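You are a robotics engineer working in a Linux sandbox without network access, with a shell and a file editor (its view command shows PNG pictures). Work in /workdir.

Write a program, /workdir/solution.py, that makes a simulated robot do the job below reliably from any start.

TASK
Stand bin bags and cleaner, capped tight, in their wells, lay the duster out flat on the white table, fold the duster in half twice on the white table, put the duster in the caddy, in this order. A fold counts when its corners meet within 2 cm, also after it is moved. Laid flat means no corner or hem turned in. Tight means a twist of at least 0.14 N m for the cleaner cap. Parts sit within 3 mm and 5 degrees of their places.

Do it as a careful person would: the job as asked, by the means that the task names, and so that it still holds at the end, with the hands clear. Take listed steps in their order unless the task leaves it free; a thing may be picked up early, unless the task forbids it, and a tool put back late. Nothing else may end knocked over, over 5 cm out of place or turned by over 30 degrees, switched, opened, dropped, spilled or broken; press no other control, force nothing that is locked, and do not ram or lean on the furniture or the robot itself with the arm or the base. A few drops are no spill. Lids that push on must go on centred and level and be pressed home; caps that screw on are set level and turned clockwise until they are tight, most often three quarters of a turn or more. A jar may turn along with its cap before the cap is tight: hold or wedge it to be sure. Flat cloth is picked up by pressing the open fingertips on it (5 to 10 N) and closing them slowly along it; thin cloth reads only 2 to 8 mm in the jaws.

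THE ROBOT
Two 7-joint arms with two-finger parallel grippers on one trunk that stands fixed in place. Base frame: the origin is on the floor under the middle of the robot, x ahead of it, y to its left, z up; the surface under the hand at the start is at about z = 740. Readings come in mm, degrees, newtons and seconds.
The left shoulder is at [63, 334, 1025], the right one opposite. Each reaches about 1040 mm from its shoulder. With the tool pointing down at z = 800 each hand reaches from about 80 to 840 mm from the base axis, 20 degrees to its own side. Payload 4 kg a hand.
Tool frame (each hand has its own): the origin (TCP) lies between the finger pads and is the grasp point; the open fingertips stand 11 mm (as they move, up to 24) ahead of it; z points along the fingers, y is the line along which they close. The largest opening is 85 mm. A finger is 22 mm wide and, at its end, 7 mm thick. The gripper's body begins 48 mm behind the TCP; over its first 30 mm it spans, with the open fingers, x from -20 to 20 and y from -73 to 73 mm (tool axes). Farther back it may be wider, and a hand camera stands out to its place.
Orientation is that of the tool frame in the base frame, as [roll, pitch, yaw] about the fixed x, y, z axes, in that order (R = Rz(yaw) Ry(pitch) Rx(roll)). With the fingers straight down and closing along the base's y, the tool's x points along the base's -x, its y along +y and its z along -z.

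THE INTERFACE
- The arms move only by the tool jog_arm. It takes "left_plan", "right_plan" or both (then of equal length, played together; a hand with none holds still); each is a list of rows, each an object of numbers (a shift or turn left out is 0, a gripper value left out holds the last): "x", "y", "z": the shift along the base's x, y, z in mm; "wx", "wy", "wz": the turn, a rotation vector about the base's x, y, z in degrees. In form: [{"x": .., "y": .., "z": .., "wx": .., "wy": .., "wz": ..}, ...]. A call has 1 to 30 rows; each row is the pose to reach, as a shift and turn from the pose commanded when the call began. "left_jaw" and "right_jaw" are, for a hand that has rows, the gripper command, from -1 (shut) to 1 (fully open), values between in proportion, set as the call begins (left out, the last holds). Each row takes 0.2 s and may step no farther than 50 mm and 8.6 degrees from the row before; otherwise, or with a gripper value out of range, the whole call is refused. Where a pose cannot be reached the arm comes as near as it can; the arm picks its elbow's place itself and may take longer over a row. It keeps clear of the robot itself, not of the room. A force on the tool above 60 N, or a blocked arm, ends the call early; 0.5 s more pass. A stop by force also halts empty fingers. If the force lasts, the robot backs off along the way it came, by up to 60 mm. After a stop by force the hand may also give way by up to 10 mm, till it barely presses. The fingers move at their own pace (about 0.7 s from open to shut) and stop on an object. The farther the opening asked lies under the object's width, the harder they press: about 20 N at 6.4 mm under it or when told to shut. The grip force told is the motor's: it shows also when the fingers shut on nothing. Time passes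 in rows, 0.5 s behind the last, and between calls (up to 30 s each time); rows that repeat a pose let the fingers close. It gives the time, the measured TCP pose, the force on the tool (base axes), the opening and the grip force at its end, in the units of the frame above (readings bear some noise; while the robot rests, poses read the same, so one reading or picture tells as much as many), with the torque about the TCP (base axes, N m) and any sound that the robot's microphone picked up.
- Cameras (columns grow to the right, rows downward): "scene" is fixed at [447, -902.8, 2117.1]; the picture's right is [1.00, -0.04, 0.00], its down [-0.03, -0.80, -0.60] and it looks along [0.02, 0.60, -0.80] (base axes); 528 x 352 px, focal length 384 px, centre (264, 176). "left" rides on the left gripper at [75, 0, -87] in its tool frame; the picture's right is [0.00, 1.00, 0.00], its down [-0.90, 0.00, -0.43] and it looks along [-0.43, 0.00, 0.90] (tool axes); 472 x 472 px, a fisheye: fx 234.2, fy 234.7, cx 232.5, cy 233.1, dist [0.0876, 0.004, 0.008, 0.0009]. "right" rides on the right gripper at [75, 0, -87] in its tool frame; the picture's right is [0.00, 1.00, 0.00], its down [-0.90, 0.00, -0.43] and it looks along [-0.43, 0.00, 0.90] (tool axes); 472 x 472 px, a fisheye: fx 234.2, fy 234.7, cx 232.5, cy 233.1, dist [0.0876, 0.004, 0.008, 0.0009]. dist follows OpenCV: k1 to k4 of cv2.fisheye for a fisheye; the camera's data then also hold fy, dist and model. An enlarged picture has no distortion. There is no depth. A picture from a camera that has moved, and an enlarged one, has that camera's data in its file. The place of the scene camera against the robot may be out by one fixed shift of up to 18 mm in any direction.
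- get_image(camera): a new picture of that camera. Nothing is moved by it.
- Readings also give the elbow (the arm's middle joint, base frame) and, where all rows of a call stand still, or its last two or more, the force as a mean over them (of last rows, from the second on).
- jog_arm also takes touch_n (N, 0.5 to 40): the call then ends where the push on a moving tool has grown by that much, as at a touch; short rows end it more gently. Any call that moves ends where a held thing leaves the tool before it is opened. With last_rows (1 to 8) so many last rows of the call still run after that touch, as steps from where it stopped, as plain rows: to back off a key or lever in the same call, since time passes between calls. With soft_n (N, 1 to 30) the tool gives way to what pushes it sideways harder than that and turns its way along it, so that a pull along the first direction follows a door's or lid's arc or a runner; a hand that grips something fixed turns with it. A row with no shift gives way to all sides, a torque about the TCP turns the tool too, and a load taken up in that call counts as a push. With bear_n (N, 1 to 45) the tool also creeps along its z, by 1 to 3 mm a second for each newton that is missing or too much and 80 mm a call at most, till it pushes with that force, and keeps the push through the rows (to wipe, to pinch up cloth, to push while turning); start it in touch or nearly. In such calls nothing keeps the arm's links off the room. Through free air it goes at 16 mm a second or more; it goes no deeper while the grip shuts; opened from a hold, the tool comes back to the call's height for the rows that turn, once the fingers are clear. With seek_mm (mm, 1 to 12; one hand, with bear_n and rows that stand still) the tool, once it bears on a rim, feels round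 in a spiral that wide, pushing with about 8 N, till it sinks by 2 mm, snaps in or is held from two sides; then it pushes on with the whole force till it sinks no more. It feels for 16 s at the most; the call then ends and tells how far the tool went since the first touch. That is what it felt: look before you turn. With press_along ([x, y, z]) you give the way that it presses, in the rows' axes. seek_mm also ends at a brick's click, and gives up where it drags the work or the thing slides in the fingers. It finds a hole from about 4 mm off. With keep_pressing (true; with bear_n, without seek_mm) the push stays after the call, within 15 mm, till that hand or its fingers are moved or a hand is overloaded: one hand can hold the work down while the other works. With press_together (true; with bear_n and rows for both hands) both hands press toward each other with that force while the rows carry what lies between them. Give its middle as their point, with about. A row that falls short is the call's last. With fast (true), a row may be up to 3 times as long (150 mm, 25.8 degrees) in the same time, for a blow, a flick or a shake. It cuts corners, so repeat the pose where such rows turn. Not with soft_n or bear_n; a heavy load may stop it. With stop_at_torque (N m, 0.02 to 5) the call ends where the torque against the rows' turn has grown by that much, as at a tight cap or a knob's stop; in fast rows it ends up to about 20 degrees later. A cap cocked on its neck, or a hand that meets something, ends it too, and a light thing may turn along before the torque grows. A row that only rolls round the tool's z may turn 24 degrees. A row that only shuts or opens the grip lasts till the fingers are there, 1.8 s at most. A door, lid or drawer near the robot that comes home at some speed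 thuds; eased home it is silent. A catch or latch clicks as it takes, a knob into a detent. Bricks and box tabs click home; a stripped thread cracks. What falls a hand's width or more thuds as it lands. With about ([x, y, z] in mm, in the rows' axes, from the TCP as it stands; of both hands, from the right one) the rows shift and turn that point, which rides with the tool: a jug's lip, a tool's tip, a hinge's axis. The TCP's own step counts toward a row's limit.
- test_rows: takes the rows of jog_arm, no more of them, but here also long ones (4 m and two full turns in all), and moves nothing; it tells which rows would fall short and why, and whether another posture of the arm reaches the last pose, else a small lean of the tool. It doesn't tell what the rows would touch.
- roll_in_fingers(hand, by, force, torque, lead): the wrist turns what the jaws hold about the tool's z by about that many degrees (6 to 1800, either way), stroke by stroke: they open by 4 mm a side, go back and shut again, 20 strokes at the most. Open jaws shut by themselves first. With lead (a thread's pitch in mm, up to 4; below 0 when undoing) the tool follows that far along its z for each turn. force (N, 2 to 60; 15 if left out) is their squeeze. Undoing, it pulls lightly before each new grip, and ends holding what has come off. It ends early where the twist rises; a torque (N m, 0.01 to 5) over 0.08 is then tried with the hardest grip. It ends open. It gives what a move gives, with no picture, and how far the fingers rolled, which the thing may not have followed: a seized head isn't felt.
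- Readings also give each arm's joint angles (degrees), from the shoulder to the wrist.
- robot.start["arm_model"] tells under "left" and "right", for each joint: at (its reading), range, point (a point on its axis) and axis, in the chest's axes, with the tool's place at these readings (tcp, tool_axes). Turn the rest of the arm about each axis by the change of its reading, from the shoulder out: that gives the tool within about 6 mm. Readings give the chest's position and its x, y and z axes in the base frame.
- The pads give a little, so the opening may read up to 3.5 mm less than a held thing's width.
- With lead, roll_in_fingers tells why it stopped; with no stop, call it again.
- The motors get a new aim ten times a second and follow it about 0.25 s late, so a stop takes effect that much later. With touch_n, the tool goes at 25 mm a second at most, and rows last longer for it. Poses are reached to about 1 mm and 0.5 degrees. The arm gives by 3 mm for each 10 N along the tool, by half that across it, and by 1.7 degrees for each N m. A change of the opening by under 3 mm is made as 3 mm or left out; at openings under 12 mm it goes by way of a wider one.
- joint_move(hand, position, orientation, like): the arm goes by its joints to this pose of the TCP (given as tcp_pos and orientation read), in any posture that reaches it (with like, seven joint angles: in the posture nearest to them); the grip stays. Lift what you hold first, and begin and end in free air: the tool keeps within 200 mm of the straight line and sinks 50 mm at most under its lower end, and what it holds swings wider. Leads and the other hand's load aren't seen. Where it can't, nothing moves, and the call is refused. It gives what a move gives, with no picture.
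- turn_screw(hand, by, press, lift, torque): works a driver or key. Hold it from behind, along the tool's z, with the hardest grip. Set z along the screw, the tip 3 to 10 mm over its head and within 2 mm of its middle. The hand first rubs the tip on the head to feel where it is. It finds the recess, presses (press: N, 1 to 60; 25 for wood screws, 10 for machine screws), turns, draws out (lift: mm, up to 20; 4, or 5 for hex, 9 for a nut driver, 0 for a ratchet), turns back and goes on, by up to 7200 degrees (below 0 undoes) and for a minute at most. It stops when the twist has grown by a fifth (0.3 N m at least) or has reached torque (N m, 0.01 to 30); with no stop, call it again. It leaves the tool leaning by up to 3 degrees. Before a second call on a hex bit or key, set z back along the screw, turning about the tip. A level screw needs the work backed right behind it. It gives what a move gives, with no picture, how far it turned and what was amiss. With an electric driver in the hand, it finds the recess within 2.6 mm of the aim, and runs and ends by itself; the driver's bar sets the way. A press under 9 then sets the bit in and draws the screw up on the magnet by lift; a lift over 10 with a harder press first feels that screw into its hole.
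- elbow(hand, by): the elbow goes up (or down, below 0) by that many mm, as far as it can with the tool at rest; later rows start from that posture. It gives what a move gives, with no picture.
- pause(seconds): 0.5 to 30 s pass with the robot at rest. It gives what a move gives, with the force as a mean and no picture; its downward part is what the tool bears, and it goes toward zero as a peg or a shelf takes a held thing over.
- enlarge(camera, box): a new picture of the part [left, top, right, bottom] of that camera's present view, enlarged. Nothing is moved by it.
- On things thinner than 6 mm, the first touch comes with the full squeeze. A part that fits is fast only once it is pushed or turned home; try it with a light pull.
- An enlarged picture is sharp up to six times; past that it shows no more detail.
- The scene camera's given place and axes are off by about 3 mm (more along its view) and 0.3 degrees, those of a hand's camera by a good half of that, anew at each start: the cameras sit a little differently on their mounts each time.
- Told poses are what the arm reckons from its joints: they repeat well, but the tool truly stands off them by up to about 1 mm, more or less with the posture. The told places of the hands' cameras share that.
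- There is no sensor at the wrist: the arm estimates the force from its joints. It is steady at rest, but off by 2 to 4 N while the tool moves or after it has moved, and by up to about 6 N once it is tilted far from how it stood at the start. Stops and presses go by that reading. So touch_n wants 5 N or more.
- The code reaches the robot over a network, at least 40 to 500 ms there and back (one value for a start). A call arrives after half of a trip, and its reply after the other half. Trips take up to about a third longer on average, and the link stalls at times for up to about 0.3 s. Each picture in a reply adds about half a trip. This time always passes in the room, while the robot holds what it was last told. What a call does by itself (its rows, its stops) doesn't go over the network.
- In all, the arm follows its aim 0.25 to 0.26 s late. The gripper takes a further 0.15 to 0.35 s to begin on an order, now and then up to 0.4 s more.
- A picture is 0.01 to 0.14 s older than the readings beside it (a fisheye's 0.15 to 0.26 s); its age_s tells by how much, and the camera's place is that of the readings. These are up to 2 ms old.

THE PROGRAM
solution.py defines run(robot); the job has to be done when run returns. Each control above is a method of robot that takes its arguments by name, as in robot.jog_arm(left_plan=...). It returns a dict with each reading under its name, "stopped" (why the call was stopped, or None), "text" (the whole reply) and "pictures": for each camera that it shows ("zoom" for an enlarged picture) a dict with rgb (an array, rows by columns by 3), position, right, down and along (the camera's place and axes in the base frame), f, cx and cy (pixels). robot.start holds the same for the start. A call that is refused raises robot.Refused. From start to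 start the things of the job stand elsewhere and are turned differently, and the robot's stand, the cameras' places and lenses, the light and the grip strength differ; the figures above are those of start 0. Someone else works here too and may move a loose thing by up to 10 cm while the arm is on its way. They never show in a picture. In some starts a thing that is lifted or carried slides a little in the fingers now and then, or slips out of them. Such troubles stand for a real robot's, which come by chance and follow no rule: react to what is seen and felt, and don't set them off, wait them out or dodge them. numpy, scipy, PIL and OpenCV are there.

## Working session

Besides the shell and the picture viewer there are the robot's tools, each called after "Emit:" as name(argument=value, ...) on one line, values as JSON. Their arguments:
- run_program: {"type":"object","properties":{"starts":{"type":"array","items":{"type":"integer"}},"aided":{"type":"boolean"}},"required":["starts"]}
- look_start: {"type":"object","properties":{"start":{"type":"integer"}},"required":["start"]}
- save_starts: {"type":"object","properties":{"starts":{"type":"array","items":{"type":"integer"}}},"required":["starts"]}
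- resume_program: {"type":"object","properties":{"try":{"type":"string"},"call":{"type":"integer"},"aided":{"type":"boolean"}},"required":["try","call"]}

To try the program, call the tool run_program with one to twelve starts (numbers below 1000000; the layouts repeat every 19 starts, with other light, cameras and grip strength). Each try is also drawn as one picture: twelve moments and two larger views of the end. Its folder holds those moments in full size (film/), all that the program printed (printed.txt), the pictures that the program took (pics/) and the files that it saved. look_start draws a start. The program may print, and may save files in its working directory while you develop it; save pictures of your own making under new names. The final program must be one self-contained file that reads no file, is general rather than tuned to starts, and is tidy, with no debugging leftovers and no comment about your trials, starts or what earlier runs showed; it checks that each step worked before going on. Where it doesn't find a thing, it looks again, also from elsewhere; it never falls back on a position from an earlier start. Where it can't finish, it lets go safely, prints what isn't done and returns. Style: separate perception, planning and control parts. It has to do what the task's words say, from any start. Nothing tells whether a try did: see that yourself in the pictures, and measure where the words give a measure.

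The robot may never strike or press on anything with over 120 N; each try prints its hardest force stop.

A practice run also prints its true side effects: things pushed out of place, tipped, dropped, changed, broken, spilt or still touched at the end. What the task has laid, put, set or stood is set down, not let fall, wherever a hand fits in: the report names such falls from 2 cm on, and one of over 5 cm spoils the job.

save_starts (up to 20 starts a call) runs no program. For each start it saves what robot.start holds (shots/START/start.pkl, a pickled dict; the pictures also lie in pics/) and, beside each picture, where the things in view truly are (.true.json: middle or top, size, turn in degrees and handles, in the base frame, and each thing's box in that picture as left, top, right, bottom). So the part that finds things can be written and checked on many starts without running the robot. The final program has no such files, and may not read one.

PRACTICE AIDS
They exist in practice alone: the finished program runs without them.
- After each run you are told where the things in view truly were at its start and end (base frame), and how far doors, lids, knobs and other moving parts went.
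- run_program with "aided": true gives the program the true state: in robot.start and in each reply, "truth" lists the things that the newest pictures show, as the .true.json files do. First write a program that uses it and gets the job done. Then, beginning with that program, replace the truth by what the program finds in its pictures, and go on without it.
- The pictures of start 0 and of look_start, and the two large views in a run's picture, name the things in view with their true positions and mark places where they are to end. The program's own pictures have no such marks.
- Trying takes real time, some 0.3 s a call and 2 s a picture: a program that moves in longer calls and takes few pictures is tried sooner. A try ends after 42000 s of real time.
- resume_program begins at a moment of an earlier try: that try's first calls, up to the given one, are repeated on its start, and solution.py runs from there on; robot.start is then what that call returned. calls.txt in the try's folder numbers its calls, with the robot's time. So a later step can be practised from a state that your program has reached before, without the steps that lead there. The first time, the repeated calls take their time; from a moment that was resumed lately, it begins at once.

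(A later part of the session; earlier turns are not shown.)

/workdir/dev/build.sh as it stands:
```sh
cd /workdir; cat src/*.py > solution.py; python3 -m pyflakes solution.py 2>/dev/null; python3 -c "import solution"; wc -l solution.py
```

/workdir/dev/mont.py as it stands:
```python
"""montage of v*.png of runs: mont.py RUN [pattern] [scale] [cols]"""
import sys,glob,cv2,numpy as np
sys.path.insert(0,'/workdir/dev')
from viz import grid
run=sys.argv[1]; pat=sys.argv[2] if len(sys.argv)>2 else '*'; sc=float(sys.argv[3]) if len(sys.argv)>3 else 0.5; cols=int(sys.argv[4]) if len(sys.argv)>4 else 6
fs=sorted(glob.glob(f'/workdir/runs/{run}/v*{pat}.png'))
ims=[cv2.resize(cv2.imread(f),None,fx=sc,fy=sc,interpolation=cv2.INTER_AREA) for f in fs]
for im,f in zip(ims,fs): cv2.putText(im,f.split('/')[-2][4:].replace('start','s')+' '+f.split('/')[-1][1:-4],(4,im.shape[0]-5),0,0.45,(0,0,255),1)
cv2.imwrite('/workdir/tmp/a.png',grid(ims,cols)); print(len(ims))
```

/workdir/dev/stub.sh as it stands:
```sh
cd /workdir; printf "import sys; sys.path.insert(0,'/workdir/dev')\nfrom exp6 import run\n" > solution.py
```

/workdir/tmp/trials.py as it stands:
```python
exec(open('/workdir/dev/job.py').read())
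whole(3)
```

```bash
cd /workdir && cat src/i_duster.py src/j_job.py
```

```text
# ----------------------------------------------------------------------
# The duster
# ----------------------------------------------------------------------

ROUNDS = 24
ATTEMPTS = 10
MOST_GAP = 20.0
DUSTER_VIEW, PACK_VIEW = 400.0, 300.0


class ClothHands:
    """Looks at the duster, pinches it and lets it go."""

    def __init__(self, rig, scene):
        self.rig, self.scene = rig, scene
        self.centre = None

    def rest(self, *hands):
        for hand in hands:
            pose = self.rig.pose(hand)
            if norm(pose.point - REST[hand].point) > 20:
                self.rig.insist({hand: pose.at(max(pose.point[2], CLEAR_Z))}, opening=FULLY_OPEN)
                self.rig.unwind(hand, REST[hand])

    def look(self, z=TABLE_Z + 4, distance=DUSTER_VIEW, camera=None):
        """A sharp view of the whole duster from above its middle, by the nearer hand if none is named."""
        rig, table = self.rig, self.scene.table
        spots = [table.low + spot for spot in vec((200, 650), (250, 950), (250, 300), (400, 650))]
        for _ in range(9):
            hand = camera or ("left" if self.centre[1] > table.low[1] + 760 else "right")
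            self.rest(other(hand))
            rig.insist({hand: rig.pose(hand).at(max(rig.point(hand)[2], CLEAR_Z))}, opening=FULLY_OPEN)
            rig.unwind(hand, overhead_pose(hand, at_height(self.centre, z), distance))
            rig.stay([hand], 1)
            outline = ClothView([rig.picture(hand)], (table.low + table.high) / 2, TABLE_SIZE / 2 + 30, z, 2).outline()
            if len(outline) < 100:
                if not spots:
                    break
                self.centre = spots.pop(0)
                continue
            low, high = outline.min(0) - 15, outline.max(0) + 15
            seen_from, self.centre = self.centre, (low + high) / 2
            if norm(self.centre - seen_from) < 80:
                counts = np.ceil((high - low) / 200).astype(int)
                half = (high - low) / counts / 2
                tiles = [rig.close_up(hand, at_height(low + half * (2 * vec(*tile) + 1), z), half + 6)
                         for tile in np.ndindex(*counts)]
                return ClothView([tile for tile in tiles if tile], self.centre, (high - low) / 2, z, 0.7)
        raise Lost("the duster was not found on the table")

    def hover(self, pinches):
        rig = self.rig
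        opening = max(pinch.stack.opening for pinch in pinches.values())
        self.rest(*(hand for hand in HANDS if hand not in pinches))
        ways = {hand: [pinch.start.at(CLEAR_Z), pinch.start.shifted(z=55)] for hand, pinch in pinches.items()}
        if not rig.move(ways, opening=opening, hold=1):
            raise Trouble("the hands did not get over the duster")

    def pinch(self, pinches, force=7):
        """Press the open fingertips on the duster and close them along it, the inner ones staying put."""
        rig = self.rig
        stack = next(iter(pinches.values())).stack
        rig.move({hand: pinch.start for hand, pinch in pinches.items()}, step=20)
        rig.bear(pinches, force)
        for share in (0.66, 0.33, 0):
            width = stack.ridge + (stack.opening - stack.ridge) * share
            self._slide(pinches, width, width if share else 0, force)
        rig.move({hand: rig.pose(hand).shifted(*pinch.inward * 4, 12) for hand, pinch in pinches.items()}, step=12)
        self.check_hold(pinches)

    def _slide(self, pinches, width, opening, force, shares=(0.15, 0.6, 1)):
        goals = {}
        for hand, pinch in pinches.items():
            now, was = self.rig.pose(hand), self.rig.opening(hand)
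            fingertips = now.backed(-tips_ahead(was)).point[2] + was / 2 * math.sin(math.radians(now.lean @ pinch.inward))
            goals[hand] = [now.toward(pinch.pose(width, fingertips), share) for share in shares]
        self.rig.move(goals, opening=opening, bear_n=force, press_along=[0, 0, -1])

    def check_hold(self, hands):
        if min(self.rig.opening(hand) for hand in hands) < 1.8:
            raise Trouble("the duster is not between the fingers")

    def carry(self, ways, step):
        arrived = self.rig.move(ways, step=step, hold=1)
        self.check_hold(ways)
        if not arrived:
            raise Trouble("the duster could not be carried all the way")

    def release(self, outward, stack, opening, force=5):
        """Pin the duster under one finger of each hand while the other one opens `outward`."""
        rig = self.rig
        rig.bear(outward, force)
        pins = {}
        for hand, way in outward.items():
            pose = rig.pose(hand)
            tips = pose.backed(-tips_ahead(0)).point[:2]
            pins[hand] = Pinch(hand, tips - way * rig.opening(hand) / 2, -way, pose.yaw, stack,
                               tilt=pose.lean @ left_of(-way))
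        for width in np.linspace(stack.ridge, opening, 4)[1:]:
            self._slide(pins, width, width, force, shares=(0, 0.5, 1))
        rig.move({hand: rig.pose(hand).shifted(z=15) for hand in outward}, step=8)
        rig.insist({hand: rig.pose(hand).shifted(z=60) for hand in outward}, step=20)

    def slip_out(self, opening, way):
        """Open the left hand a little and draw it level out from under what it held."""
        rig = self.rig
        rig.move({"left": rig.pose("left").shifted(z=7)}, opening=opening, hold=2)
        rig.insist({"left": rig.pose("left").shifted(*way, 7)}, step=9)
        rig.insist({"left": rig.pose("left").shifted(*way * 0.4, 90)})

    def stroke(self, strokes, layers, opening, yaws, turn=0.0, step=14):
        """Press the fingertips on the duster and slide them along, given as {hand: (place, shift)}."""
        rig = self.rig

        def over(hand, share, z):
            place, shift = strokes[hand]
            return tips_pose(hand, at_height(place + shift * share, z), yaws[hand] + turn * share, opening=opening)

        self.rest(*(hand for hand in HANDS if hand not in strokes))
        rig.insist({hand: [rig.pose(hand).at(CLEAR_Z), over(hand, 0, CLEAR_Z), over(hand, 0, TABLE_Z + 55)]
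                    for hand in strokes}, opening=opening)
        rig.move({hand: over(hand, 0, TABLE_Z + 3 + 4 * layers) for hand in strokes}, step=10)
        rig.bear(strokes, 5.5)
        heights = {hand: rig.pose(hand).backed(-tips_ahead(opening)).point[2] for hand in strokes}
        rig.move({hand: [over(hand, share, z) for share in (0.03, 0.25, 0.5, 0.75, 0.97, 1)]
                  for hand, z in heights.items()}, step=step, bear_n=5.5, press_along=[0, 0, -1])
        rig.insist({hand: [rig.pose(hand).shifted(z=rise) for rise in (15, 100)] for hand in strokes}, step=[8, 40])

    def clamp(self, grip, opening, thickness):
        """Bring the left hand level round an overhanging edge and shut it; tell whether it holds all layers."""
        rig, inward = self.rig, unit(grip.lean)
        around = grip.shifted(*inward * (12 if opening < 70 else 0), -5)
        before = around.shifted(*inward * -62)
        self.rest("right")
        rig.move({"left": [replace(before.shifted(z=130), lean=grip.lean * 0.6), before.shifted(z=60), before]},
                 opening=opening, hold=1)
        if rig.move({"left": around}, step=12, hold=1, touch_n=10):
            rig.move({"left": around.toward(grip, 0.8)}, opening=0.55 * opening, hold=2)
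            rig.move({"left": grip}, opening=0, hold=3)
            if thickness[0] < rig.opening("left") < thickness[1]:
                return True
            rig.stay(["left"], 2, opening=0.55 * opening)
        rig.insist({"left": before})
        return False

    def let_go(self):
        """Set down whatever the hands still hold of the duster, and take them away."""
        rig = self.rig
        for hand in HANDS:
            pose = rig.pose(hand)
            if 1 < rig.opening(hand) < 25 and pose.point[2] > TABLE_Z + 60:
                over_caddy = self.scene.caddy.gap(pose.point) < 40
                rig.move({hand: pose.at(TABLE_Z + (85 if over_caddy else 50))}, step=25)
        for hand in HANDS:
            if rig.opening(hand) < 25:
                rig.stay([hand], 2, opening=50)
        self.rest(*HANDS)


class Folding:
    """Lays the duster out flat, folds it twice and puts it in the caddy's tray."""

    def __init__(self, rig, scene):
        self.rig, self.scene = rig, scene
        self.hands = ClothHands(rig, scene)
        self.chance = np.random.default_rng(0)

    def fold_and_stow(self):
        """Do all of it, and begin anew with laying out as long as a step fails or the corners do not meet.

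        Early attempts must keep a margin for what the pictures cannot show; the last one is stowed in any case.
        """
        self.hands.centre = flat_middle(self.scene.table, self.scene.caddy) + vec(60, 280)
        for left in reversed(range(ATTEMPTS)):
            limit = MOST_GAP - min(left / 2, 3.3)
            try:
                corners = self.lay_flat()
                self.match_cameras(corners)
                strip = self.fold_first(self.smooth(corners))
                if left:
                    self.check_gap(strip.gap_of_pairs(), limit, "after the first fold")
                pack = self.fold_second(strip)
                if left:
                    self.check_gap(pack.gap_of_four(1, -1), limit, "after the second fold")
                self.check_gap(self.put_in_tray(pack).gap_of_four(-1, 1), limit, "in the caddy")
                return
            except Trouble as trouble:
                if not left or isinstance(trouble, Lost):
                    raise
                print(f"Trouble: {trouble}.")
                self.hands.let_go()

    @staticmethod
    def check_gap(gap, limit, when):
        if gap > limit:
            raise Trouble(f"the duster's corners lie about {gap:.0f} mm apart {when}")
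        print(f"The duster's corners meet within about {gap:.0f} mm {when}.")

    # Laying out

    def lay_flat(self):
        """Shake the duster out till it lies flat where it can be folded; return its corners."""
        table, caddy = self.scene.table, self.scene.caddy
        middle = flat_middle(table, caddy)
        area = stalls = 0
        for _ in range(ROUNDS):
            view = self.hands.look()
            corners = view.flat_corners()
            if corners is not None and self._foldable(corners, middle):
                return corners
            stalls = stalls + 1 if abs(view.area - area) < 0.02 * DUSTER_SIDE ** 2 else 0
            area, least_turn = view.area, (0, 0, 45, 0, 45, 180)[stalls % 6]
            try:
                if spread := plan_spread(view.hem_runs(), table, caddy, self.chance, least_turn):
                    self._spread(spread, middle)
                elif trail := plan_trail(view, table, caddy, self.chance):
                    self._trail(*trail, middle)
                elif pinch := tray_pinch(view, caddy):
                    self._fetch(pinch, middle)
                else:
                    raise Trouble("no edge of the duster is within reach")
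            except Trouble as trouble:
                print(f"Trouble: {trouble}.")
                self.hands.let_go()
        raise Trouble("the duster did not come to lie flat")

    def _foldable(self, corners, middle):
        return (norm(corners.mean(0) - middle) < 40 and abs(heading(corners[1] - corners[0])) < 12
                and self.scene.caddy.gap(corners).min() > 25 and self.scene.table.holds(corners, 4).all())

    def _spread(self, spread, middle):
        hands = self.hands
        hands.hover(spread.pinches)
        hands.pinch(spread.pinches)
        hands.carry(spread.ways(middle), step=[30] + [40] * 5 + [25] * 4)
        hands.centre = middle
        hands.release({hand: vec(-spread.side, 0) for hand in HANDS}, SINGLE, 60)

    def _trail(self, pinch, turn, middle):
        hands = self.hands
        hands.hover({"left": pinch})
        hands.pinch({"left": pinch})
        hands.carry({"left": trail_way(pinch, turn, middle)}, step=[30, 45, 45, 30, 25])
        hands.centre = middle + vec(-20, 70)
        hands.release({"left": -direction(heading(pinch.inward) + turn)}, SINGLE, 60)

    def _fetch(self, pinch, middle):
        hands = self.hands
        hands.hover({"right": pinch})
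        hands.pinch({"right": pinch})
        hands.carry({"right": fetch_way(pinch, middle)}, step=25)
        hands.centre = middle
        hands.let_go()

    def match_cameras(self, corners):
        """Once: make the left camera see the flat duster as large as the right one does."""
        if not self.rig.camera_error["left"].any():
            seen = self.hands.look(camera="left").flat_corners(least_area=0.9)
            if seen is not None:
                self.rig.rescale("left", norm(seen - seen.mean(0)) / norm(corners - corners.mean(0)), DUSTER_VIEW)

    def smooth(self, corners):
        """Pull the flat duster taut from corner to corner; return where its corners then are."""
        for strokes in smoothing_strokes(corners):
            yaws = {hand: yaw_closing_along(hand, place, left_of(shift)) for hand, (place, shift) in strokes.items()}
            self.hands.stroke(strokes, 1, 20, yaws, step=3)
        corners = self.hands.look().flat_corners(least_area=0.93)
        if corners is None:
            raise Trouble("the duster does not lie flat after smoothing")
        return corners

    # Folding

    def fold_first(self, corners):
        """Lift the duster by its middle line and lay it down double; return the strip that this makes."""
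        hands, pinches = self.hands, ridge_pinches(corners)
        edge = strip_edge(self.scene.table, self.scene.caddy)
        hands.hover(pinches)
        hands.pinch(pinches)
        hands.carry(ridge_ways(pinches, edge), step=[25, 25] + [18] * 6)
        hands.centre = edge - vec(DUSTER_SIDE / 4, 0)
        hands.release({hand: vec(-1, 0) for hand in HANDS}, RIDGE, 50)
        return self.inspect(2, TABLE_Z)

    def fold_second(self, strip):
        """Take the strip's left end at the table's edge and turn it over onto the right one."""
        hands = self.hands
        for inset in (52, 64, 42):
            strip = self._draw_to_left_edge(strip)
            grip, *arch = flip_way(strip, self.scene.table, inset)
            if hands.clamp(grip, 60, (4.5, 12)):
                break
            strip = self.inspect(2, TABLE_Z)
        else:
            raise Trouble("the left hand did not close on the duster's overhanging end")
        hands.carry({"left": arch}, step=25)
        hands.centre = strip.middle - strip.left * DUSTER_SIDE / 4
        hands.slip_out(26, unit(arch[-1].lean) * -47)
        return self.inspect(4, TABLE_Z)

    def _draw_to_left_edge(self, strip):
        hands = self.hands
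        for _ in range(4):
            shift = vec(0, self.scene.table.high[1] + OVERHANG - strip.corner(1, 1)[1])
            if abs(shift[1]) < 6:
                return strip
            place = strip.middle + strip.left * (88 if shift[1] > 0 else -60)
            hands.stroke({"left": (place, shift)}, 2, 70, {"left": 270.0})
            hands.centre = strip.middle + shift
            strip = self.inspect(2, TABLE_Z)
        raise Trouble("the duster did not slide to the table's left edge")

    def inspect(self, layers, floor_z):
        """Look at the duster, and check that it has the shape that so many layers give it."""
        folded = Folded(self.hands.look(floor_z + 4 * layers, DUSTER_VIEW if layers == 2 else PACK_VIEW))
        if np.abs(folded.size - 8 - DUSTER_SIDE * vec(0.5, 2 / layers)).max() > 24:
            raise Trouble(f"the duster does not lie in {layers} even layers")
        return folded

    # Into the tray

    def put_in_tray(self, pack):
        """Take the pack by its four corners at the table's edge and lay it in the tray."""
        hands, scene = self.hands, self.scene
        pack = self._turn_round(pack)
        scene.locate_caddy()
        for inset in (36, 44, 30):
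            pack = self._slide_to_near_edge(pack)
            place = vec(scene.table.low[0] - 17, pack.corner(-1, 1)[1] - inset)
            if hands.clamp(clamp_pose(at_height(place, TABLE_Z + 9), 68), 76, (7.3, 20)):
                break
            pack = self.inspect(4, TABLE_Z)
        else:
            raise Trouble("the left hand did not close on the folded duster's corners")
        hands.carry({"left": tray_way(place, scene.caddy)}, step=[20] * 4 + [35, 20] + [15] * 5)
        hands.centre = scene.caddy.tray
        hands.slip_out(36, unit(self.rig.pose("left").lean) * -52)
        return self.inspect(4, CADDY_FLOOR_Z)

    def _turn_round(self, pack):
        """Turn the pack half round on the table, so that its open corner comes to the near left."""
        goal = overhang_place(self.scene.table) + vec(0, -DUSTER_SIDE / 4)
        goal[0] = max(self.scene.table.low[0] + 125, 400)
        self.hands.stroke({"left": (pack.middle, goal - pack.middle)}, 4, 70, {"left": 270.0}, turn=-180 - pack.skew)
        self.hands.centre = goal
        return self.inspect(4, TABLE_Z)

    def _slide_to_near_edge(self, pack):
        hands = self.hands
        goal = overhang_place(self.scene.table) + pack.size * vec(0.5, -0.5)
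        depth = pack.size[0]
        for _ in range(4):
            shift = goal - pack.middle - vec(pack.size[0] - depth, 0) / 2
            if abs(shift[0]) < 7 and abs(shift[1]) < 20 and abs(pack.skew) < 6:
                return pack
            hands.stroke({"left": (pack.middle, shift)}, 4, 60, {"left": 180.0}, turn=-pack.skew)
            hands.centre = goal
            pack = self.inspect(4, TABLE_Z)
        raise Trouble("the folded duster did not slide to the table's near edge")


# ======================================================================
# The job
# ======================================================================

def look_round(rig, scene):
    for hand in HANDS:
        rig.unwind(hand, REST[hand])
    scene.locate_table()
    scene.locate_caddy()
    scene.calibrate_camera()
    scene.survey([ROLL, BOTTLE, CAP])


def look_back(stowing):
    stowing.check_well(ROLL, SMALL_WELL)
    stowing.check_well(CAPPED, LARGE_WELL)


def run(robot):
    rig = Rig(robot)
    scene = Scene(rig)
    stowing, folding = Stowing(rig, scene), Folding(rig, scene)
    steps = {
        "find the things": lambda: look_round(rig, scene),
        "stand the bin bags in their well": lambda: stowing.persist(stowing.stand_in_well, ROLL, SMALL_WELL),
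        "cap the cleaner tight": lambda: stowing.persist(stowing.cap_cleaner),
        "stand the cleaner in its well": lambda: stowing.persist(stowing.stand_in_well, CAPPED, LARGE_WELL),
        "lay the duster out, fold it twice and put it in the caddy": folding.fold_and_stow,
        "see that bin bags and cleaner still stand in their wells": lambda: look_back(stowing),
    }
    for done, (name, step) in enumerate(steps.items()):
        try:
            step()
        except Trouble as trouble:
            print(f"Stopped, since {trouble}. Not done: {'; '.join(list(steps)[done:])}.")
            break
        print(f"Done: {name}.")
    try:
        folding.hands.let_go()
    except Trouble as trouble:
        print(f"The hands are not clear, since {trouble}.")
```

```bash
cd /workdir && cat dev/exp6.py && sh dev/build.sh && cp solution.py tmp/built_090.py && sh dev/stub.sh && printf "exec(open('/workdir/dev/job.py').read())\nrigid_only()\n" > tmp/trials.py && cat solution.py && nproc && df -h /workdir | tail -1
```

```text
from devrig import *
S=load_src(); globals().update({k:v for k,v in S.__dict__.items() if not k.startswith('__')})
TRIALS=open('/workdir/tmp/trials.py').read()
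def camd(c):
    return dict(rgb=np.clip(c.rgb,0,255).astype(np.uint8),position=c.position,right=c.axes[0],down=c.axes[1],along=c.axes[2],f=c.focal[0],fy=c.focal[1],cx=c.centre[0],cy=c.centre[1],dist=c.dist,model='fisheye' if c.dist is not None else 'pin')
def order(C):
    m=C[:,:2].mean(0); a=[wrap(heading(c[:2]-m)) for c in C]
    return [int(np.argmin([abs(wrap(x-t)) for x in a])) for t in (135,-135,-45,45)]  # near-left, near-right, far-right, far-left
def run(robot):
    spy=Spy(robot); S.print=spy.say
    def truth():
        d=spy.thing('duster'); return np.array(d['own_corners']) if d else np.zeros((4,3))
    def spread(C): return round(max(norm(a[:2]-b[:2]) for a in C for b in C))
    init=S.ClothView.__init__
    def spied(self,cameras,centre,half,z,step):
        init(self,cameras,centre,half,z,step); self.args=(cameras,centre,half,z,step)
    S.ClothView.__init__=spied
    def save(name,v,corners=True):
        c,*r=v.args; spy.keep(name,([camd(x) for x in c],*r))
        im=draw(v,v.corners if corners else (),truth() if spy.thing('duster') else (),gain=1.2); cv2.putText(im,f'{spy.no} c{spy.n} {name}',(4,14),0,0.5,(0,255,255),1); spy.show(name,im)
    def trace(cls,name,show=None):
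        f=getattr(cls,name)
        def g(self,*a,**k):
            try: r=f(self,*a,**k)
            except S.Trouble as e:
                spy.say(name,'RAISED',e); raise
            spy.say(name,show(a,r) if show else spy.duster()); return r
        setattr(cls,name,g)
    try:
        exec(TRIALS,{**globals(),**locals()})
    except Exception: spy.say(traceback.format_exc())
2145 solution.py
import sys; sys.path.insert(0,'/workdir/dev')
from exp6 import run
2
/dev/vda        252G  5.6G   76G   7% /
```

Emit:
run_program(starts=[106,1001,1002,1003,1004,1005,1006,1007,1008,1009,1010,1011], aided=true)

```text
start 106: the program ran to its end; ended at 387 s after 208 calls; force stops 0; side effects: none; picture: runs/090_start106/film.png
truly, at the start (base frame, mm): cleaner bottle middle [415.0, -430.0, 810.0], turned -95.0 degrees; bin bag roll middle [433.0, -127.0, 800.0], turned -112.0 degrees; cleaner cap middle [438.0, -348.0, 750.0], turned -4.0 degrees; duster middle [609.0, 323.0, 760.0], its own corners [[480.0, 370.0, 750.0], [571.0, 235.0, 746.0], [595.0, 259.0, 793.0], [688.0, 455.0, 743.0]], 34% lying open; white table top [640.0, -10.0, 740.0], turned -90.0 degrees; caddy top [620.0, -280.0, 744.0], turned -90.0 degrees; caddy middle [620.0, -320.0, 762.0], turned -90.0 degrees
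truly, at the end (base frame, mm): cleaner bottle middle [670.0, -432.0, 814.0], turned 141.0 degrees; bin bag roll middle [565.0, -432.0, 804.0], turned 128.0 degrees; cleaner cap middle [670.0, -432.0, 881.0], turned -127.0 degrees; duster middle [609.0, 323.0, 760.0], its own corners [[480.0, 370.0, 750.0], [571.0, 235.0, 746.0], [595.0, 259.0, 793.0], [688.0, 455.0, 743.0]], 34% lying open; white table top [640.0, -10.0, 740.0], turned -90.0 degrees; caddy top [620.0, -280.0, 744.0], turned -90.0 degrees; caddy middle [620.0, -320.0, 762.0], turned -90.0 degrees

start 1001: the program ran to its end; ended at 359 s after 198 calls; force stops 0; side effects: none; picture: runs/090_start1001/film.png
truly, at the start (base frame, mm): cleaner bottle middle [380.0, -536.0, 810.0], turned -110.0 degrees; bin bag roll middle [403.0, -364.0, 800.0], turned -36.0 degrees; cleaner cap middle [392.0, -240.0, 750.0], turned 41.0 degrees; duster middle [546.0, 266.0, 760.0], its own corners [[432.0, 217.0, 758.0], [543.0, 176.0, 748.0], [565.0, 231.0, 774.0], [572.0, 414.0, 743.0]], 32% lying open; white table top [590.0, -60.0, 740.0], turned -90.0 degrees; caddy top [570.0, -330.0, 744.0], turned -90.0 degrees; caddy middle [570.0, -370.0, 762.0], turned -90.0 degrees
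truly, at the end (base frame, mm): cleaner bottle middle [620.0, -482.0, 814.0], turned 122.0 degrees; bin bag roll middle [515.0, -483.0, 804.0], turned -126.0 degrees; cleaner cap middle [620.0, -482.0, 881.0], turned -100.0 degrees; duster middle [546.0, 266.0, 760.0], its own corners [[432.0, 217.0, 758.0], [543.0, 176.0, 748.0], [565.0, 231.0, 774.0], [572.0, 414.0, 743.0]], 32% lying open; white table top [590.0, -60.0, 740.0], turned -90.0 degrees; caddy top [570.0, -330.0, 744.0], turned -90.0 degrees; caddy middle [570.0, -370.0, 762.0], turned -90.0 degrees

start 1002: the program ran to its end; ended at 364 s after 201 calls; force stops 0; side effects: none; picture: runs/090_start1002/film.png
truly, at the start (base frame, mm): cleaner bottle middle [392.0, -381.0, 810.0], turned 66.0 degrees; bin bag roll middle [424.0, -174.0, 800.0], turned -152.0 degrees; cleaner cap middle [429.0, -498.0, 750.0], turned -145.0 degrees; duster middle [524.0, 255.0, 761.0], its own corners [[417.0, 196.0, 764.0], [533.0, 168.0, 749.0], [546.0, 228.0, 775.0], [533.0, 406.0, 743.0]], 32% lying open; white table top [640.0, -10.0, 740.0], turned -90.0 degrees; caddy top [620.0, -280.0, 744.0], turned -90.0 degrees; caddy middle [620.0, -320.0, 762.0], turned -90.0 degrees
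truly, at the end (base frame, mm): cleaner bottle middle [670.0, -432.0, 814.0], turned -59.0 degrees; bin bag roll middle [566.0, -433.0, 804.0], turned 82.0 degrees; cleaner cap middle [670.0, -432.0, 881.0], turned 120.0 degrees; duster middle [524.0, 255.0, 761.0], its own corners [[417.0, 196.0, 764.0], [533.0, 168.0, 749.0], [546.0, 228.0, 775.0], [533.0, 406.0, 743.0]], 32% lying open; white table top [640.0, -10.0, 740.0], turned -90.0 degrees; caddy top [620.0, -280.0, 744.0], turned -90.0 degrees; caddy middle [620.0, -320.0, 762.0], turned -90.0 degrees

start 1003: the program ran to its end; ended at 325 s after 197 calls; force stops 0; side effects: none; picture: runs/090_start1003/film.png
truly, at the start (base frame, mm): cleaner bottle middle [534.0, -470.0, 810.0], turned 79.0 degrees; bin bag roll middle [508.0, -242.0, 800.0], turned 61.0 degrees; cleaner cap middle [518.0, -24.0, 750.0], turned -141.0 degrees; duster middle [637.0, 404.0, 761.0], its own corners [[525.0, 452.0, 751.0], [625.0, 305.0, 745.0], [634.0, 338.0, 803.0], [678.0, 548.0, 743.0]], 32% lying open; white table top [690.0, 40.0, 740.0], turned -90.0 degrees; caddy top [670.0, -230.0, 744.0], turned -90.0 degrees; caddy middle [670.0, -270.0, 762.0], turned -90.0 degrees
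truly, at the end (base frame, mm): cleaner bottle middle [720.0, -382.0, 814.0], turned -27.0 degrees; bin bag roll middle [615.0, -381.0, 804.0], turned -45.0 degrees; cleaner cap middle [720.0, -382.0, 881.0], turned 83.0 degrees; duster middle [637.0, 404.0, 761.0], its own corners [[525.0, 452.0, 751.0], [625.0, 305.0, 745.0], [634.0, 338.0, 803.0], [678.0, 548.0, 743.0]], 32% lying open; white table top [690.0, 40.0, 740.0], turned -90.0 degrees; caddy top [670.0, -230.0, 744.0], turned -90.0 degrees; caddy middle [670.0, -270.0, 762.0], turned -90.0 degrees

start 1004: the program ran to its end; ended at 333 s after 201 calls; force stops 0; side effects: none; picture: runs/090_start1004/film.png
truly, at the start (base frame, mm): cleaner bottle middle [455.0, -404.0, 810.0], turned 114.0 degrees; bin bag roll middle [440.0, -482.0, 800.0], turned -100.0 degrees; cleaner cap middle [469.0, -298.0, 750.0], turned 47.0 degrees; duster middle [671.0, 268.0, 761.0], its own corners [[555.0, 311.0, 751.0], [660.0, 168.0, 745.0], [661.0, 194.0, 791.0], [730.0, 407.0, 743.0]], 32% lying open; white table top [690.0, -10.0, 740.0], turned -90.0 degrees; caddy top [670.0, -280.0, 744.0], turned -90.0 degrees; caddy middle [670.0, -320.0, 762.0], turned -90.0 degrees
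truly, at the end (base frame, mm): cleaner bottle middle [720.0, -432.0, 814.0], turned -6.0 degrees; bin bag roll middle [614.0, -431.0, 804.0], turned -116.0 degrees; cleaner cap middle [720.0, -432.0, 881.0], turned -74.0 degrees; duster middle [671.0, 268.0, 761.0], its own corners [[555.0, 311.0, 751.0], [660.0, 168.0, 745.0], [661.0, 194.0, 791.0], [730.0, 407.0, 743.0]], 32% lying open; white table top [690.0, -10.0, 740.0], turned -90.0 degrees; caddy top [670.0, -280.0, 744.0], turned -90.0 degrees; caddy middle [670.0, -320.0, 762.0], turned -90.0 degrees

start 1005: the program ran to its end; ended at 337 s after 201 calls; force stops 0; side effects: none; picture: runs/090_start1005/film.png
truly, at the start (base frame, mm): cleaner bottle middle [335.0, -302.0, 810.0], turned 12.0 degrees; bin bag roll middle [339.0, -447.0, 800.0], turned 56.0 degrees; cleaner cap middle [339.0, -373.0, 750.0], turned -52.0 degrees; duster middle [461.0, 337.0, 761.0], its own corners [[360.0, 269.0, 757.0], [476.0, 253.0, 748.0], [480.0, 304.0, 792.0], [456.0, 489.0, 743.0]], 31% lying open; white table top [540.0, 40.0, 740.0], turned -90.0 degrees; caddy top [520.0, -230.0, 744.0], turned -90.0 degrees; caddy middle [520.0, -270.0, 762.0], turned -90.0 degrees
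truly, at the end (base frame, mm): cleaner bottle middle [571.0, -382.0, 814.0], turned -128.0 degrees; bin bag roll middle [466.0, -382.0, 804.0], turned -4.0 degrees; cleaner cap middle [571.0, -382.0, 881.0], turned -162.0 degrees; duster middle [461.0, 337.0, 761.0], its own corners [[360.0, 269.0, 757.0], [476.0, 253.0, 748.0], [480.0, 304.0, 792.0], [456.0, 489.0, 743.0]], 31% lying open; white table top [540.0, 40.0, 740.0], turned -90.0 degrees; caddy top [520.0, -230.0, 744.0], turned -90.0 degrees; caddy middle [520.0, -270.0, 762.0], turned -90.0 degrees; order thirteen bag middle [660.0, -700.0, 868.0], turned -87.0 degrees; rag middle [470.0, -729.0, 752.0], its own corners [[425.0, -664.0, 743.0], [420.0, -675.0, 749.0], [398.0, -680.0, 743.0], [412.0, -669.0, 758.0]], 31% lying open

start 1006: the program ran to its end; ended at 395 s after 205 calls; force stops 0; side effects: none; picture: runs/090_start1006/film.png
truly, at the start (base frame, mm): cleaner bottle middle [392.0, -294.0, 810.0], turned 120.0 degrees; bin bag roll middle [402.0, -70.0, 800.0], turned -179.0 degrees; cleaner cap middle [363.0, -468.0, 750.0], turned -158.0 degrees; duster middle [605.0, 329.0, 758.0], its own corners [[485.0, 289.0, 763.0], [594.0, 242.0, 748.0], [757.0, 299.0, 753.0], [633.0, 481.0, 743.0]], 39% lying open; white table top [590.0, 40.0, 740.0], turned -90.0 degrees; caddy top [570.0, -230.0, 744.0], turned -90.0 degrees; caddy middle [570.0, -270.0, 762.0], turned -90.0 degrees
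truly, at the end (base frame, mm): cleaner bottle middle [621.0, -382.0, 814.0], turned -18.0 degrees; bin bag roll middle [515.0, -383.0, 804.0], turned 62.0 degrees; cleaner cap middle [621.0, -382.0, 881.0], turned 93.0 degrees; duster middle [605.0, 329.0, 758.0], its own corners [[485.0, 289.0, 763.0], [594.0, 242.0, 748.0], [757.0, 299.0, 753.0], [633.0, 481.0, 743.0]], 39% lying open; white table top [590.0, 40.0, 740.0], turned -90.0 degrees; caddy top [570.0, -230.0, 744.0], turned -90.0 degrees; caddy middle [570.0, -270.0, 762.0], turned -90.0 degrees

start 1007: the program ran to its end; ended at 391 s after 203 calls; force stops 0; side effects: none; picture: runs/090_start1007/film.png
truly, at the start (base frame, mm): cleaner bottle middle [416.0, -391.0, 810.0], turned 164.0 degrees; bin bag roll middle [462.0, -20.0, 800.0], turned -177.0 degrees; cleaner cap middle [428.0, -115.0, 750.0], turned 123.0 degrees; duster middle [631.0, 436.0, 761.0], its own corners [[515.0, 394.0, 761.0], [624.0, 346.0, 748.0], [640.0, 396.0, 794.0], [670.0, 582.0, 743.0]], 31% lying open; white table top [640.0, 90.0, 740.0], turned -90.0 degrees; caddy top [620.0, -180.0, 744.0], turned -90.0 degrees; caddy middle [620.0, -220.0, 762.0], turned -90.0 degrees
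truly, at the end (base frame, mm): cleaner bottle middle [669.0, -333.0, 814.0], turned 27.0 degrees; bin bag roll middle [565.0, -332.0, 804.0], turned 48.0 degrees; cleaner cap middle [669.0, -333.0, 881.0], turned -45.0 degrees; duster middle [631.0, 436.0, 761.0], its own corners [[515.0, 394.0, 761.0], [624.0, 346.0, 748.0], [640.0, 396.0, 794.0], [670.0, 582.0, 743.0]], 31% lying open; white table top [640.0, 90.0, 740.0], turned -90.0 degrees; caddy top [620.0, -180.0, 744.0], turned -90.0 degrees; caddy middle [620.0, -220.0, 762.0], turned -90.0 degrees; rag middle [570.0, -679.0, 752.0], its own corners [[525.0, -614.0, 743.0], [520.0, -625.0, 749.0], [498.0, -630.0, 743.0], [512.0, -619.0, 758.0]], 31% lying open

start 1008: the program ran to its end; ended at 413 s after 203 calls; force stops 0; side effects: none; picture: runs/090_start1008/film.png
truly, at the start (base frame, mm): cleaner bottle middle [336.0, -506.0, 810.0], turned 162.0 degrees; bin bag roll middle [316.0, -121.0, 800.0], turned 118.0 degrees; cleaner cap middle [328.0, -226.0, 750.0], turned -66.0 degrees; duster middle [457.0, 269.0, 761.0], its own corners [[342.0, 227.0, 769.0], [453.0, 182.0, 748.0], [472.0, 230.0, 788.0], [485.0, 421.0, 743.0]], 31% lying open; white table top [540.0, -60.0, 740.0], turned -90.0 degrees; caddy top [520.0, -330.0, 744.0], turned -90.0 degrees; caddy middle [520.0, -370.0, 762.0], turned -90.0 degrees
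truly, at the end (base frame, mm): cleaner bottle middle [570.0, -482.0, 814.0], turned 38.0 degrees; bin bag roll middle [466.0, -482.0, 804.0], turned -17.0 degrees; cleaner cap middle [570.0, -482.0, 881.0], turned 156.0 degrees; duster middle [457.0, 269.0, 761.0], its own corners [[342.0, 227.0, 769.0], [453.0, 182.0, 748.0], [472.0, 230.0, 788.0], [485.0, 421.0, 743.0]], 31% lying open; white table top [540.0, -60.0, 740.0], turned -90.0 degrees; caddy top [520.0, -330.0, 744.0], turned -90.0 degrees; caddy middle [520.0, -370.0, 762.0], turned -90.0 degrees

start 1009: the program ran to its end; ended at 332 s after 204 calls; force stops 0; side effects: none; picture: runs/090_start1009/film.png
truly, at the start (base frame, mm): cleaner bottle middle [352.0, -329.0, 810.0], turned -67.0 degrees; bin bag roll middle [316.0, -453.0, 800.0], turned 58.0 degrees; cleaner cap middle [359.0, -180.0, 750.0], turned 40.0 degrees; duster middle [439.0, 295.0, 760.0], its own corners [[356.0, 382.0, 752.0], [387.0, 206.0, 746.0], [418.0, 232.0, 792.0], [533.0, 409.0, 743.0]], 34% lying open; white table top [540.0, 40.0, 740.0], turned -90.0 degrees; caddy top [520.0, -230.0, 744.0], turned -90.0 degrees; caddy middle [520.0, -270.0, 762.0], turned -90.0 degrees
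truly, at the end (base frame, mm): cleaner bottle middle [570.0, -382.0, 814.0], turned 160.0 degrees; bin bag roll middle [464.0, -383.0, 804.0], turned -1.0 degrees; cleaner cap middle [570.0, -382.0, 881.0], turned -96.0 degrees; duster middle [439.0, 295.0, 760.0], its own corners [[356.0, 382.0, 752.0], [387.0, 206.0, 746.0], [418.0, 232.0, 792.0], [533.0, 409.0, 743.0]], 34% lying open; white table top [540.0, 40.0, 740.0], turned -90.0 degrees; caddy top [520.0, -230.0, 744.0], turned -90.0 degrees; caddy middle [520.0, -270.0, 762.0], turned -90.0 degrees; order thirteen bag middle [660.0, -700.0, 868.0], turned -87.0 degrees; rag middle [470.0, -729.0, 752.0], its own corners [[425.0, -664.0, 743.0], [420.0, -675.0, 749.0], [398.0, -680.0, 743.0], [412.0, -669.0, 758.0]], 31% lying open

start 1010: the program ran to its end; ended at 407 s after 206 calls; force stops 0; side effects: none; picture: runs/090_start1010/film.png
truly, at the start (base frame, mm): cleaner bottle middle [306.0, -490.0, 810.0], turned -30.0 degrees; bin bag roll middle [300.0, -104.0, 800.0], turned 133.0 degrees; cleaner cap middle [272.0, -233.0, 750.0], turned 137.0 degrees; duster middle [370.0, 335.0, 761.0], its own corners [[269.0, 266.0, 758.0], [385.0, 249.0, 749.0], [390.0, 304.0, 790.0], [366.0, 487.0, 743.0]], 32% lying open; white table top [490.0, 40.0, 740.0], turned -90.0 degrees; caddy top [470.0, -230.0, 744.0], turned -90.0 degrees; caddy middle [470.0, -270.0, 762.0], turned -90.0 degrees
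truly, at the end (base frame, mm): cleaner bottle middle [520.0, -382.0, 814.0], turned -165.0 degrees; bin bag roll middle [416.0, -382.0, 804.0], turned -3.0 degrees; cleaner cap middle [520.0, -382.0, 881.0], turned -30.0 degrees; duster middle [370.0, 335.0, 761.0], its own corners [[269.0, 266.0, 758.0], [385.0, 249.0, 749.0], [390.0, 304.0, 790.0], [366.0, 487.0, 743.0]], 32% lying open; white table top [490.0, 40.0, 740.0], turned -90.0 degrees; caddy top [470.0, -230.0, 744.0], turned -90.0 degrees; caddy middle [470.0, -270.0, 762.0], turned -90.0 degrees; order thirteen bag middle [610.0, -700.0, 868.0], turned -87.0 degrees; rag middle [420.0, -729.0, 752.0], its own corners [[375.0, -664.0, 743.0], [370.0, -676.0, 749.0], [348.0, -681.0, 743.0], [362.0, -669.0, 758.0]], 31% lying open

start 1011: the program ran to its end; ended at 340 s after 212 calls; force stops 0; side effects: none; picture: runs/090_start1011/film.png
truly, at the start (base frame, mm): cleaner bottle middle [441.0, -301.0, 810.0], turned -83.0 degrees; bin bag roll middle [455.0, -72.0, 800.0], turned -163.0 degrees; cleaner cap middle [479.0, -210.0, 750.0], turned 174.0 degrees; duster middle [691.0, 376.0, 760.0], its own corners [[586.0, 439.0, 751.0], [661.0, 276.0, 745.0], [685.0, 309.0, 791.0], [766.0, 504.0, 743.0]], 33% lying open; white table top [690.0, 40.0, 740.0], turned -90.0 degrees; caddy top [670.0, -230.0, 744.0], turned -90.0 degrees; caddy middle [670.0, -270.0, 762.0], turned -90.0 degrees
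truly, at the end (base frame, mm): cleaner bottle middle [721.0, -382.0, 814.0], turned 155.0 degrees; bin bag roll middle [616.0, -382.0, 804.0], turned 78.0 degrees; cleaner cap middle [721.0, -382.0, 881.0], turned 38.0 degrees; duster middle [691.0, 376.0, 760.0], its own corners [[586.0, 439.0, 751.0], [661.0, 276.0, 745.0], [685.0, 309.0, 791.0], [766.0, 504.0, 743.0]], 33% lying open; white table top [690.0, 40.0, 740.0], turned -90.0 degrees; caddy top [670.0, -230.0, 744.0], turned -90.0 degrees; caddy middle [670.0, -270.0, 762.0], turned -90.0 degrees
```

```bash
cd /workdir && for d in runs/090_*; do echo "== $d"; grep -E "Trouble|Stopped|RIMS|Traceback|Error|RIGID" $d/log.txt | cut -c1-330 | sed 's/Table.*Caddy/Caddy/'; done
```

```text
== runs/090_start1001
[79 t=141 r=123] RIMS cleaner bottle [ 420. -103.  880.] [ 0.4 -0.3  0. ] 0.64
[83 t=153 r=136] RIMS cleaner bottle [ 420. -103.  880.] [-0.2 -0.1  0. ] 0.69
[90 t=164 r=149] RIMS cleaner bottle [ 420. -103.  880.] [-0.8 -0.   0. ] 0.69
[174 t=332 r=343] RIGID Caddy(middle=array([ 568.5, -373. ]), to_tray=array([6.123234e-17, 1.000000e+00]), scale=1.0086538461538461) {'left': array([0., 0., 0.]), 'right': array([-0.25118845,  0.40538568,  0.88235294])}
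== runs/090_start1002
[79 t=145 r=128] RIMS cleaner bottle [440. -81. 880.] [ 0.5 -0.3  0. ] 0.67
[83 t=157 r=143] RIMS cleaner bottle [441. -82. 880.] [-0.3  0.1  0. ] 0.68
[90 t=167 r=156] RIMS cleaner bottle [440. -82. 880.] [ 0.7 -0.2  0. ] 0.66
[177 t=337 r=351] RIGID Caddy(middle=array([ 621.5, -322. ]), to_tray=array([6.123234e-17, 1.000000e+00]), scale=1.0086538461538461) {'left': array([0., 0., 0.]), 'right': array([-0.72378332,  0.7369352 ,  0.88235294])}
== runs/090_start1003
[173 t=303 r=320] RIGID Caddy(middle=array([ 669.75, -270.25]), to_tray=array([6.123234e-17, 1.000000e+00]), scale=0.9971153846153846) {'left': array([0., 0., 0.]), 'right': array([-0.95497786, -0.36217359, -1.74952199])}
== runs/090_start1004
[78 t=129 r=118] RIMS cleaner bottle [490. -79. 880.] [ 1.  -0.3  0. ] 0.61
[82 t=140 r=130] RIMS cleaner bottle [491. -79. 880.] [-0.1  0.   0. ] 0.66
[89 t=150 r=143] RIMS cleaner bottle [491. -79. 880.] [0.3 0.  0. ] 0.62
[177 t=309 r=337] RIGID Caddy(middle=array([ 670., -321.]), to_tray=array([6.123234e-17, 1.000000e+00]), scale=1.0028846153846154) {'left': array([0., 0., 0.]), 'right': array([-1.84000288,  0.4206798 , -0.87727709])}
== runs/090_start1005
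[78 t=131 r=117] RIMS cleaner bottle [400. -30. 880.] [ 0.7 -0.1  0. ] 0.67
[82 t=142 r=128] RIMS cleaner bottle [400. -31. 880.] [-0.2  0.3  0. ] 0.68
[89 t=152 r=139] RIMS cleaner bottle [400. -30. 880.] [ 0.7 -0.5  0. ] 0.73
[177 t=313 r=326] RIGID Caddy(middle=array([ 521.        , -269.25003052]), to_tray=array([6.123234e-17, 1.000000e+00]), scale=0.9999998239370492) {'left': array([0., 0., 0.]), 'right': array([ 1.96094583, -0.04765501, -7.71790066])}
== runs/090_start1006
[80 t=156 r=132] RIMS cleaner bottle [400. -32. 880.] [ 1.2 -0.6  0. ] 0.59
[84 t=168 r=144] RIMS cleaner bottle [401. -33. 880.] [-0.   0.1  0. ] 0.64
[91 t=180 r=156] RIMS cleaner bottle [401. -32. 880.] [-0.3  0.1  0. ] 0.62
[177 t=359 r=364] RIGID Caddy(middle=array([ 570., -271.]), to_tray=array([6.123234e-17, 1.000000e+00]), scale=1.0028846153846154) {'left': array([0., 0., 0.]), 'right': array([-1.41888127, -1.90467646, -2.61677788])}
== runs/090_start1007
[82 t=155 r=132] RIMS cleaner bottle [442.  29. 880.] [-0.1 -0.8  0. ] 0.63
[86 t=167 r=143] RIMS cleaner bottle [442.  28. 880.] [ 0.1 -0.1  0. ] 0.61
[93 t=178 r=157] RIMS cleaner bottle [442.  28. 880.] [-1.2 -0.   0. ] 0.65
[179 t=361 r=363] RIGID Caddy(middle=array([ 619.  , -221.75]), to_tray=array([6.123234e-17, 1.000000e+00]), scale=1.0) {'left': array([0., 0., 0.]), 'right': array([ 2.60159385, -1.03133583, -0.87727709])}
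== runs/090_start1008
[78 t=160 r=135] RIMS cleaner bottle [ 411. -109.  880.] [ 0.1 -0.7  0. ] 0.67
[82 t=172 r=149] RIMS cleaner bottle [ 411. -110.  880.] [-0.2 -0.2  0. ] 0.67
[89 t=184 r=163] RIMS cleaner bottle [ 411. -110.  880.] [ 0.2 -0.2  0. ] 0.69
[175 t=374 r=376] RIGID Caddy(middle=array([ 520.5, -371. ]), to_tray=array([6.123234e-17, 1.000000e+00]), scale=1.0028846153846154) {'left': array([0., 0., 0.]), 'right': array([-0.21445982, -0.07852297,  1.76982592])}
== runs/090_start1009
[80 t=130 r=116] RIMS cleaner bottle [401. -30. 880.] [ 0.9 -0.   0. ] 0.62
[84 t=141 r=128] RIMS cleaner bottle [402. -30. 880.] [-0.2  0.3  0. ] 0.65
[91 t=150 r=139] RIMS cleaner bottle [402. -29. 880.] [0.4 0.1 0. ] 0.68
[176 t=306 r=331] RIGID Caddy(middle=array([ 519.99993896, -270.00003052]), to_tray=array([6.123234e-17, 1.000000e+00]), scale=1.0028844393216647) {'left': array([0., 0., 0.]), 'right': array([ 0.51453669, -0.49479658,  1.76982592])}
== runs/090_start1010
[78 t=148 r=127] RIMS cleaner bottle [401. -30. 880.] [ 0.1 -0.1  0. ] 0.63
[82 t=160 r=140] RIMS cleaner bottle [401. -30. 880.] [ 0.3 -0.1  0. ] 0.65
[87 t=168 r=152] RIMS cleaner bottle [401. -31. 880.] [ 0.1 -0.1  0. ] 0.62
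[178 t=361 r=380] RIGID Caddy(middle=array([ 470.  , -270.75]), to_tray=array([6.123234e-17, 1.000000e+00]), scale=1.0) {'left': array([0., 0., 0.]), 'right': array([-0.23759472, -0.72145557, -0.87727709])}
== runs/090_start1011
[80 t=128 r=115] RIMS cleaner bottle [493. -29. 880.] [-0.  -0.7  0. ] 0.63
[84 t=138 r=126] RIMS cleaner bottle [493. -30. 880.] [-0.1  0.2  0. ] 0.7
[91 t=148 r=136] RIMS cleaner bottle [493. -30. 880.] [-0.2 -0.1  0. ] 0.68
[188 t=317 r=345] RIGID Caddy(middle=array([ 671.25, -271.25]), to_tray=array([6.123234e-17, 1.000000e+00]), scale=1.0028846153846154) {'left': array([0., 0., 0.]), 'right': array([-0.22701686,  1.44834289,  3.56031128])}
== runs/090_start106
[85 t=158 r=135] RIMS cleaner bottle [442. -79. 880.] [-0.1 -0.5  0. ] 0.63
[89 t=170 r=148] RIMS cleaner bottle [442. -80. 880.] [-0.1 -0.   0. ] 0.66
[96 t=182 r=162] RIMS cleaner bottle [442. -80. 880.] [-1.9 -0.3  0. ] 0.7
[184 t=357 r=360] RIGID Caddy(middle=array([ 618.25, -319.25]), to_tray=array([6.123234e-17, 1.000000e+00]), scale=0.9971153846153846) {'left': array([0., 0., 0.]), 'right': array([-3.30522297, -0.16907416,  6.28557409])}
```

```bash
cd /workdir && ls runs/090_start1006/pics | sed -n 1,200p | tr '\n' ' '; sed -n 76,94p runs/090_start1006/calls.txt | cut -c1-160; cat mont.py
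```

```text
000_left.json 000_left.png 000_right.json 000_right.png 000_scene.json 000_scene.png 006_left.json 006_left.png 010_right.json 010_right.png 011_zoom.json 011_zoom.png 014_zoom.json 014_zoom.png 017_zoom.json 017_zoom.png 019_zoom.json 019_zoom.png 020_zoom.json 020_zoom.png 023_zoom.json 023_zoom.png 024_zoom.json 024_zoom.png 027_zoom.json 027_zoom.png 028_zoom.json 028_zoom.png 030_zoom.json 030_zoom.png 031_zoom.json 031_zoom.png 034_zoom.json 034_zoom.png 036_zoom.json 036_zoom.png 039_zoom.json 039_zoom.png 041_zoom.json 041_zoom.png 052_zoom.json 052_zoom.png 065_zoom.json 065_zoom.png 067_right.json 067_right.png 068_zoom.json 068_zoom.png 071_zoom.json 071_zoom.png 091_zoom.json 091_zoom.png 092_zoom.json 092_zoom.png 102_zoom.json 102_zoom.png 107_zoom.json 107_zoom.png 115_zoom.json 115_zoom.png 192_zoom.json 192_zoom.png 201_zoom.json 201_zoom.png 210_zoom.json 210_zoom.png 212_right.json 212_right.png 213_zoom.json 213_zoom.png 219_left.json 219_left.png 224_left.json 224_left.png 225_zoom.json 225_zoom.png 226_zoom.json 226_zoom.png 227_zoom.json 227_zoom.png 228_zoom.json 228_zoom.png 230_zoom.json 230_zoom.png 232_right.json 232_right.png 233_zoom.json 233_zoom.png 235_zoom.json 235_zoom.png 237_right.json 237_right.png 238_zoom.json 238_zoom.png 76 146.6 s jog_arm
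77 148.7 s jog_arm
78 150.7 s jog_arm
79 155.9 s jog_arm
80 156.3 s enlarge
81 163.3 s jog_arm
82 166.4 s jog_arm
83 168.2 s jog_arm
84 168.7 s enlarge
85 169.9 s jog_arm
86 171.0 s jog_arm
87 172.0 s jog_arm
88 175.8 s jog_arm
89 177.9 s jog_arm
90 179.6 s jog_arm
91 180.1 s enlarge
92 182.3 s jog_arm
93 183.5 s jog_arm
94 184.6 s jog_arm
import sys, cv2, numpy as np, glob, os
def mont(files, out, cols=3, size=None):
    ims=[]
    for f in files:
        im=cv2.imread(f)
        if im is None: continue
        if size:
            s=size/max(im.shape[:2]); im=cv2.resize(im,None,fx=s,fy=s,interpolation=cv2.INTER_AREA if s<1 else cv2.INTER_CUBIC)
        cv2.putText(im,os.path.basename(f)[:-4],(4,14),0,0.45,(0,255,255),1); ims.append(im)
    H=max(i.shape[0] for i in ims); W=max(i.shape[1] for i in ims)
    ims=[cv2.copyMakeBorder(i,0,H-i.shape[0],0,W-i.shape[1],cv2.BORDER_CONSTANT) for i in ims]
    cols=min(cols,len(ims))
    while len(ims)%cols: ims.append(np.zeros_like(ims[0]))
    cv2.imwrite(out,np.vstack([np.hstack(ims[j:j+cols]) for j in range(0,len(ims),cols)]))
if __name__=='__main__':
    mont(sys.argv[4:], sys.argv[1], int(sys.argv[2]), int(sys.argv[3]) or None)
```

```bash
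cd /workdir && python3 mont.py tmp/a.png 4 300 runs/090_start1006/pics/{102,107,115,036}_zoom.png && grep -c . runs/090_start1006/calls.txt; tail -5 runs/090_start1006/log.txt | cut -c1-200
```

```text
205
[201 t=387 r=385] Done: see that bin bags and cleaner still stand in their wells.
    c202 t=389.2 jog_arm left_jaw=1.0 |l n=1 p=[533.5,362.0,1057.2] f=[-1.6,-0.7,-0.9] tz=0.06 o=85.2 g=0.0 j=[1,23,7,76,-3,82,6] # [[485,289,763],[594,242,748],[757,299,753],[633,481,743]] open=0.39 
    c203 t=391.9 joint_move hand=left |l n=0 p=[399.6,540.1,1050.7] f=[-2.6,-0.9,-1.3] tz=-0.03 o=85.2 g=0.1 j=[-37,13,-6,91,1,76,11] # [[485,289,763],[594,242,748],[757,299,753],[633,481,743]] open=0
    c204 t=393.0 jog_arm right_jaw=1.0 |r n=1 p=[494.9,-271.0,988.2] f=[0.2,-1.4,-0.6] tz=0.22 o=84.8 g=0.1 j=[0,21,-11,92,4,67,-11] # [[485,289,763],[594,242,748],[757,299,753],[633,481,743]] open=0.
    c205 t=395.1 joint_move hand=right |r n=0 p=[429.5,-400.5,1050.4] f=[0.4,0.1,-0.9] tz=0.08 o=84.8 g=0.0 j=[-16,10,-6,95,1,75,10] # [[485,289,763],[594,242,748],[757,299,753],[633,481,743]] open=0.
```

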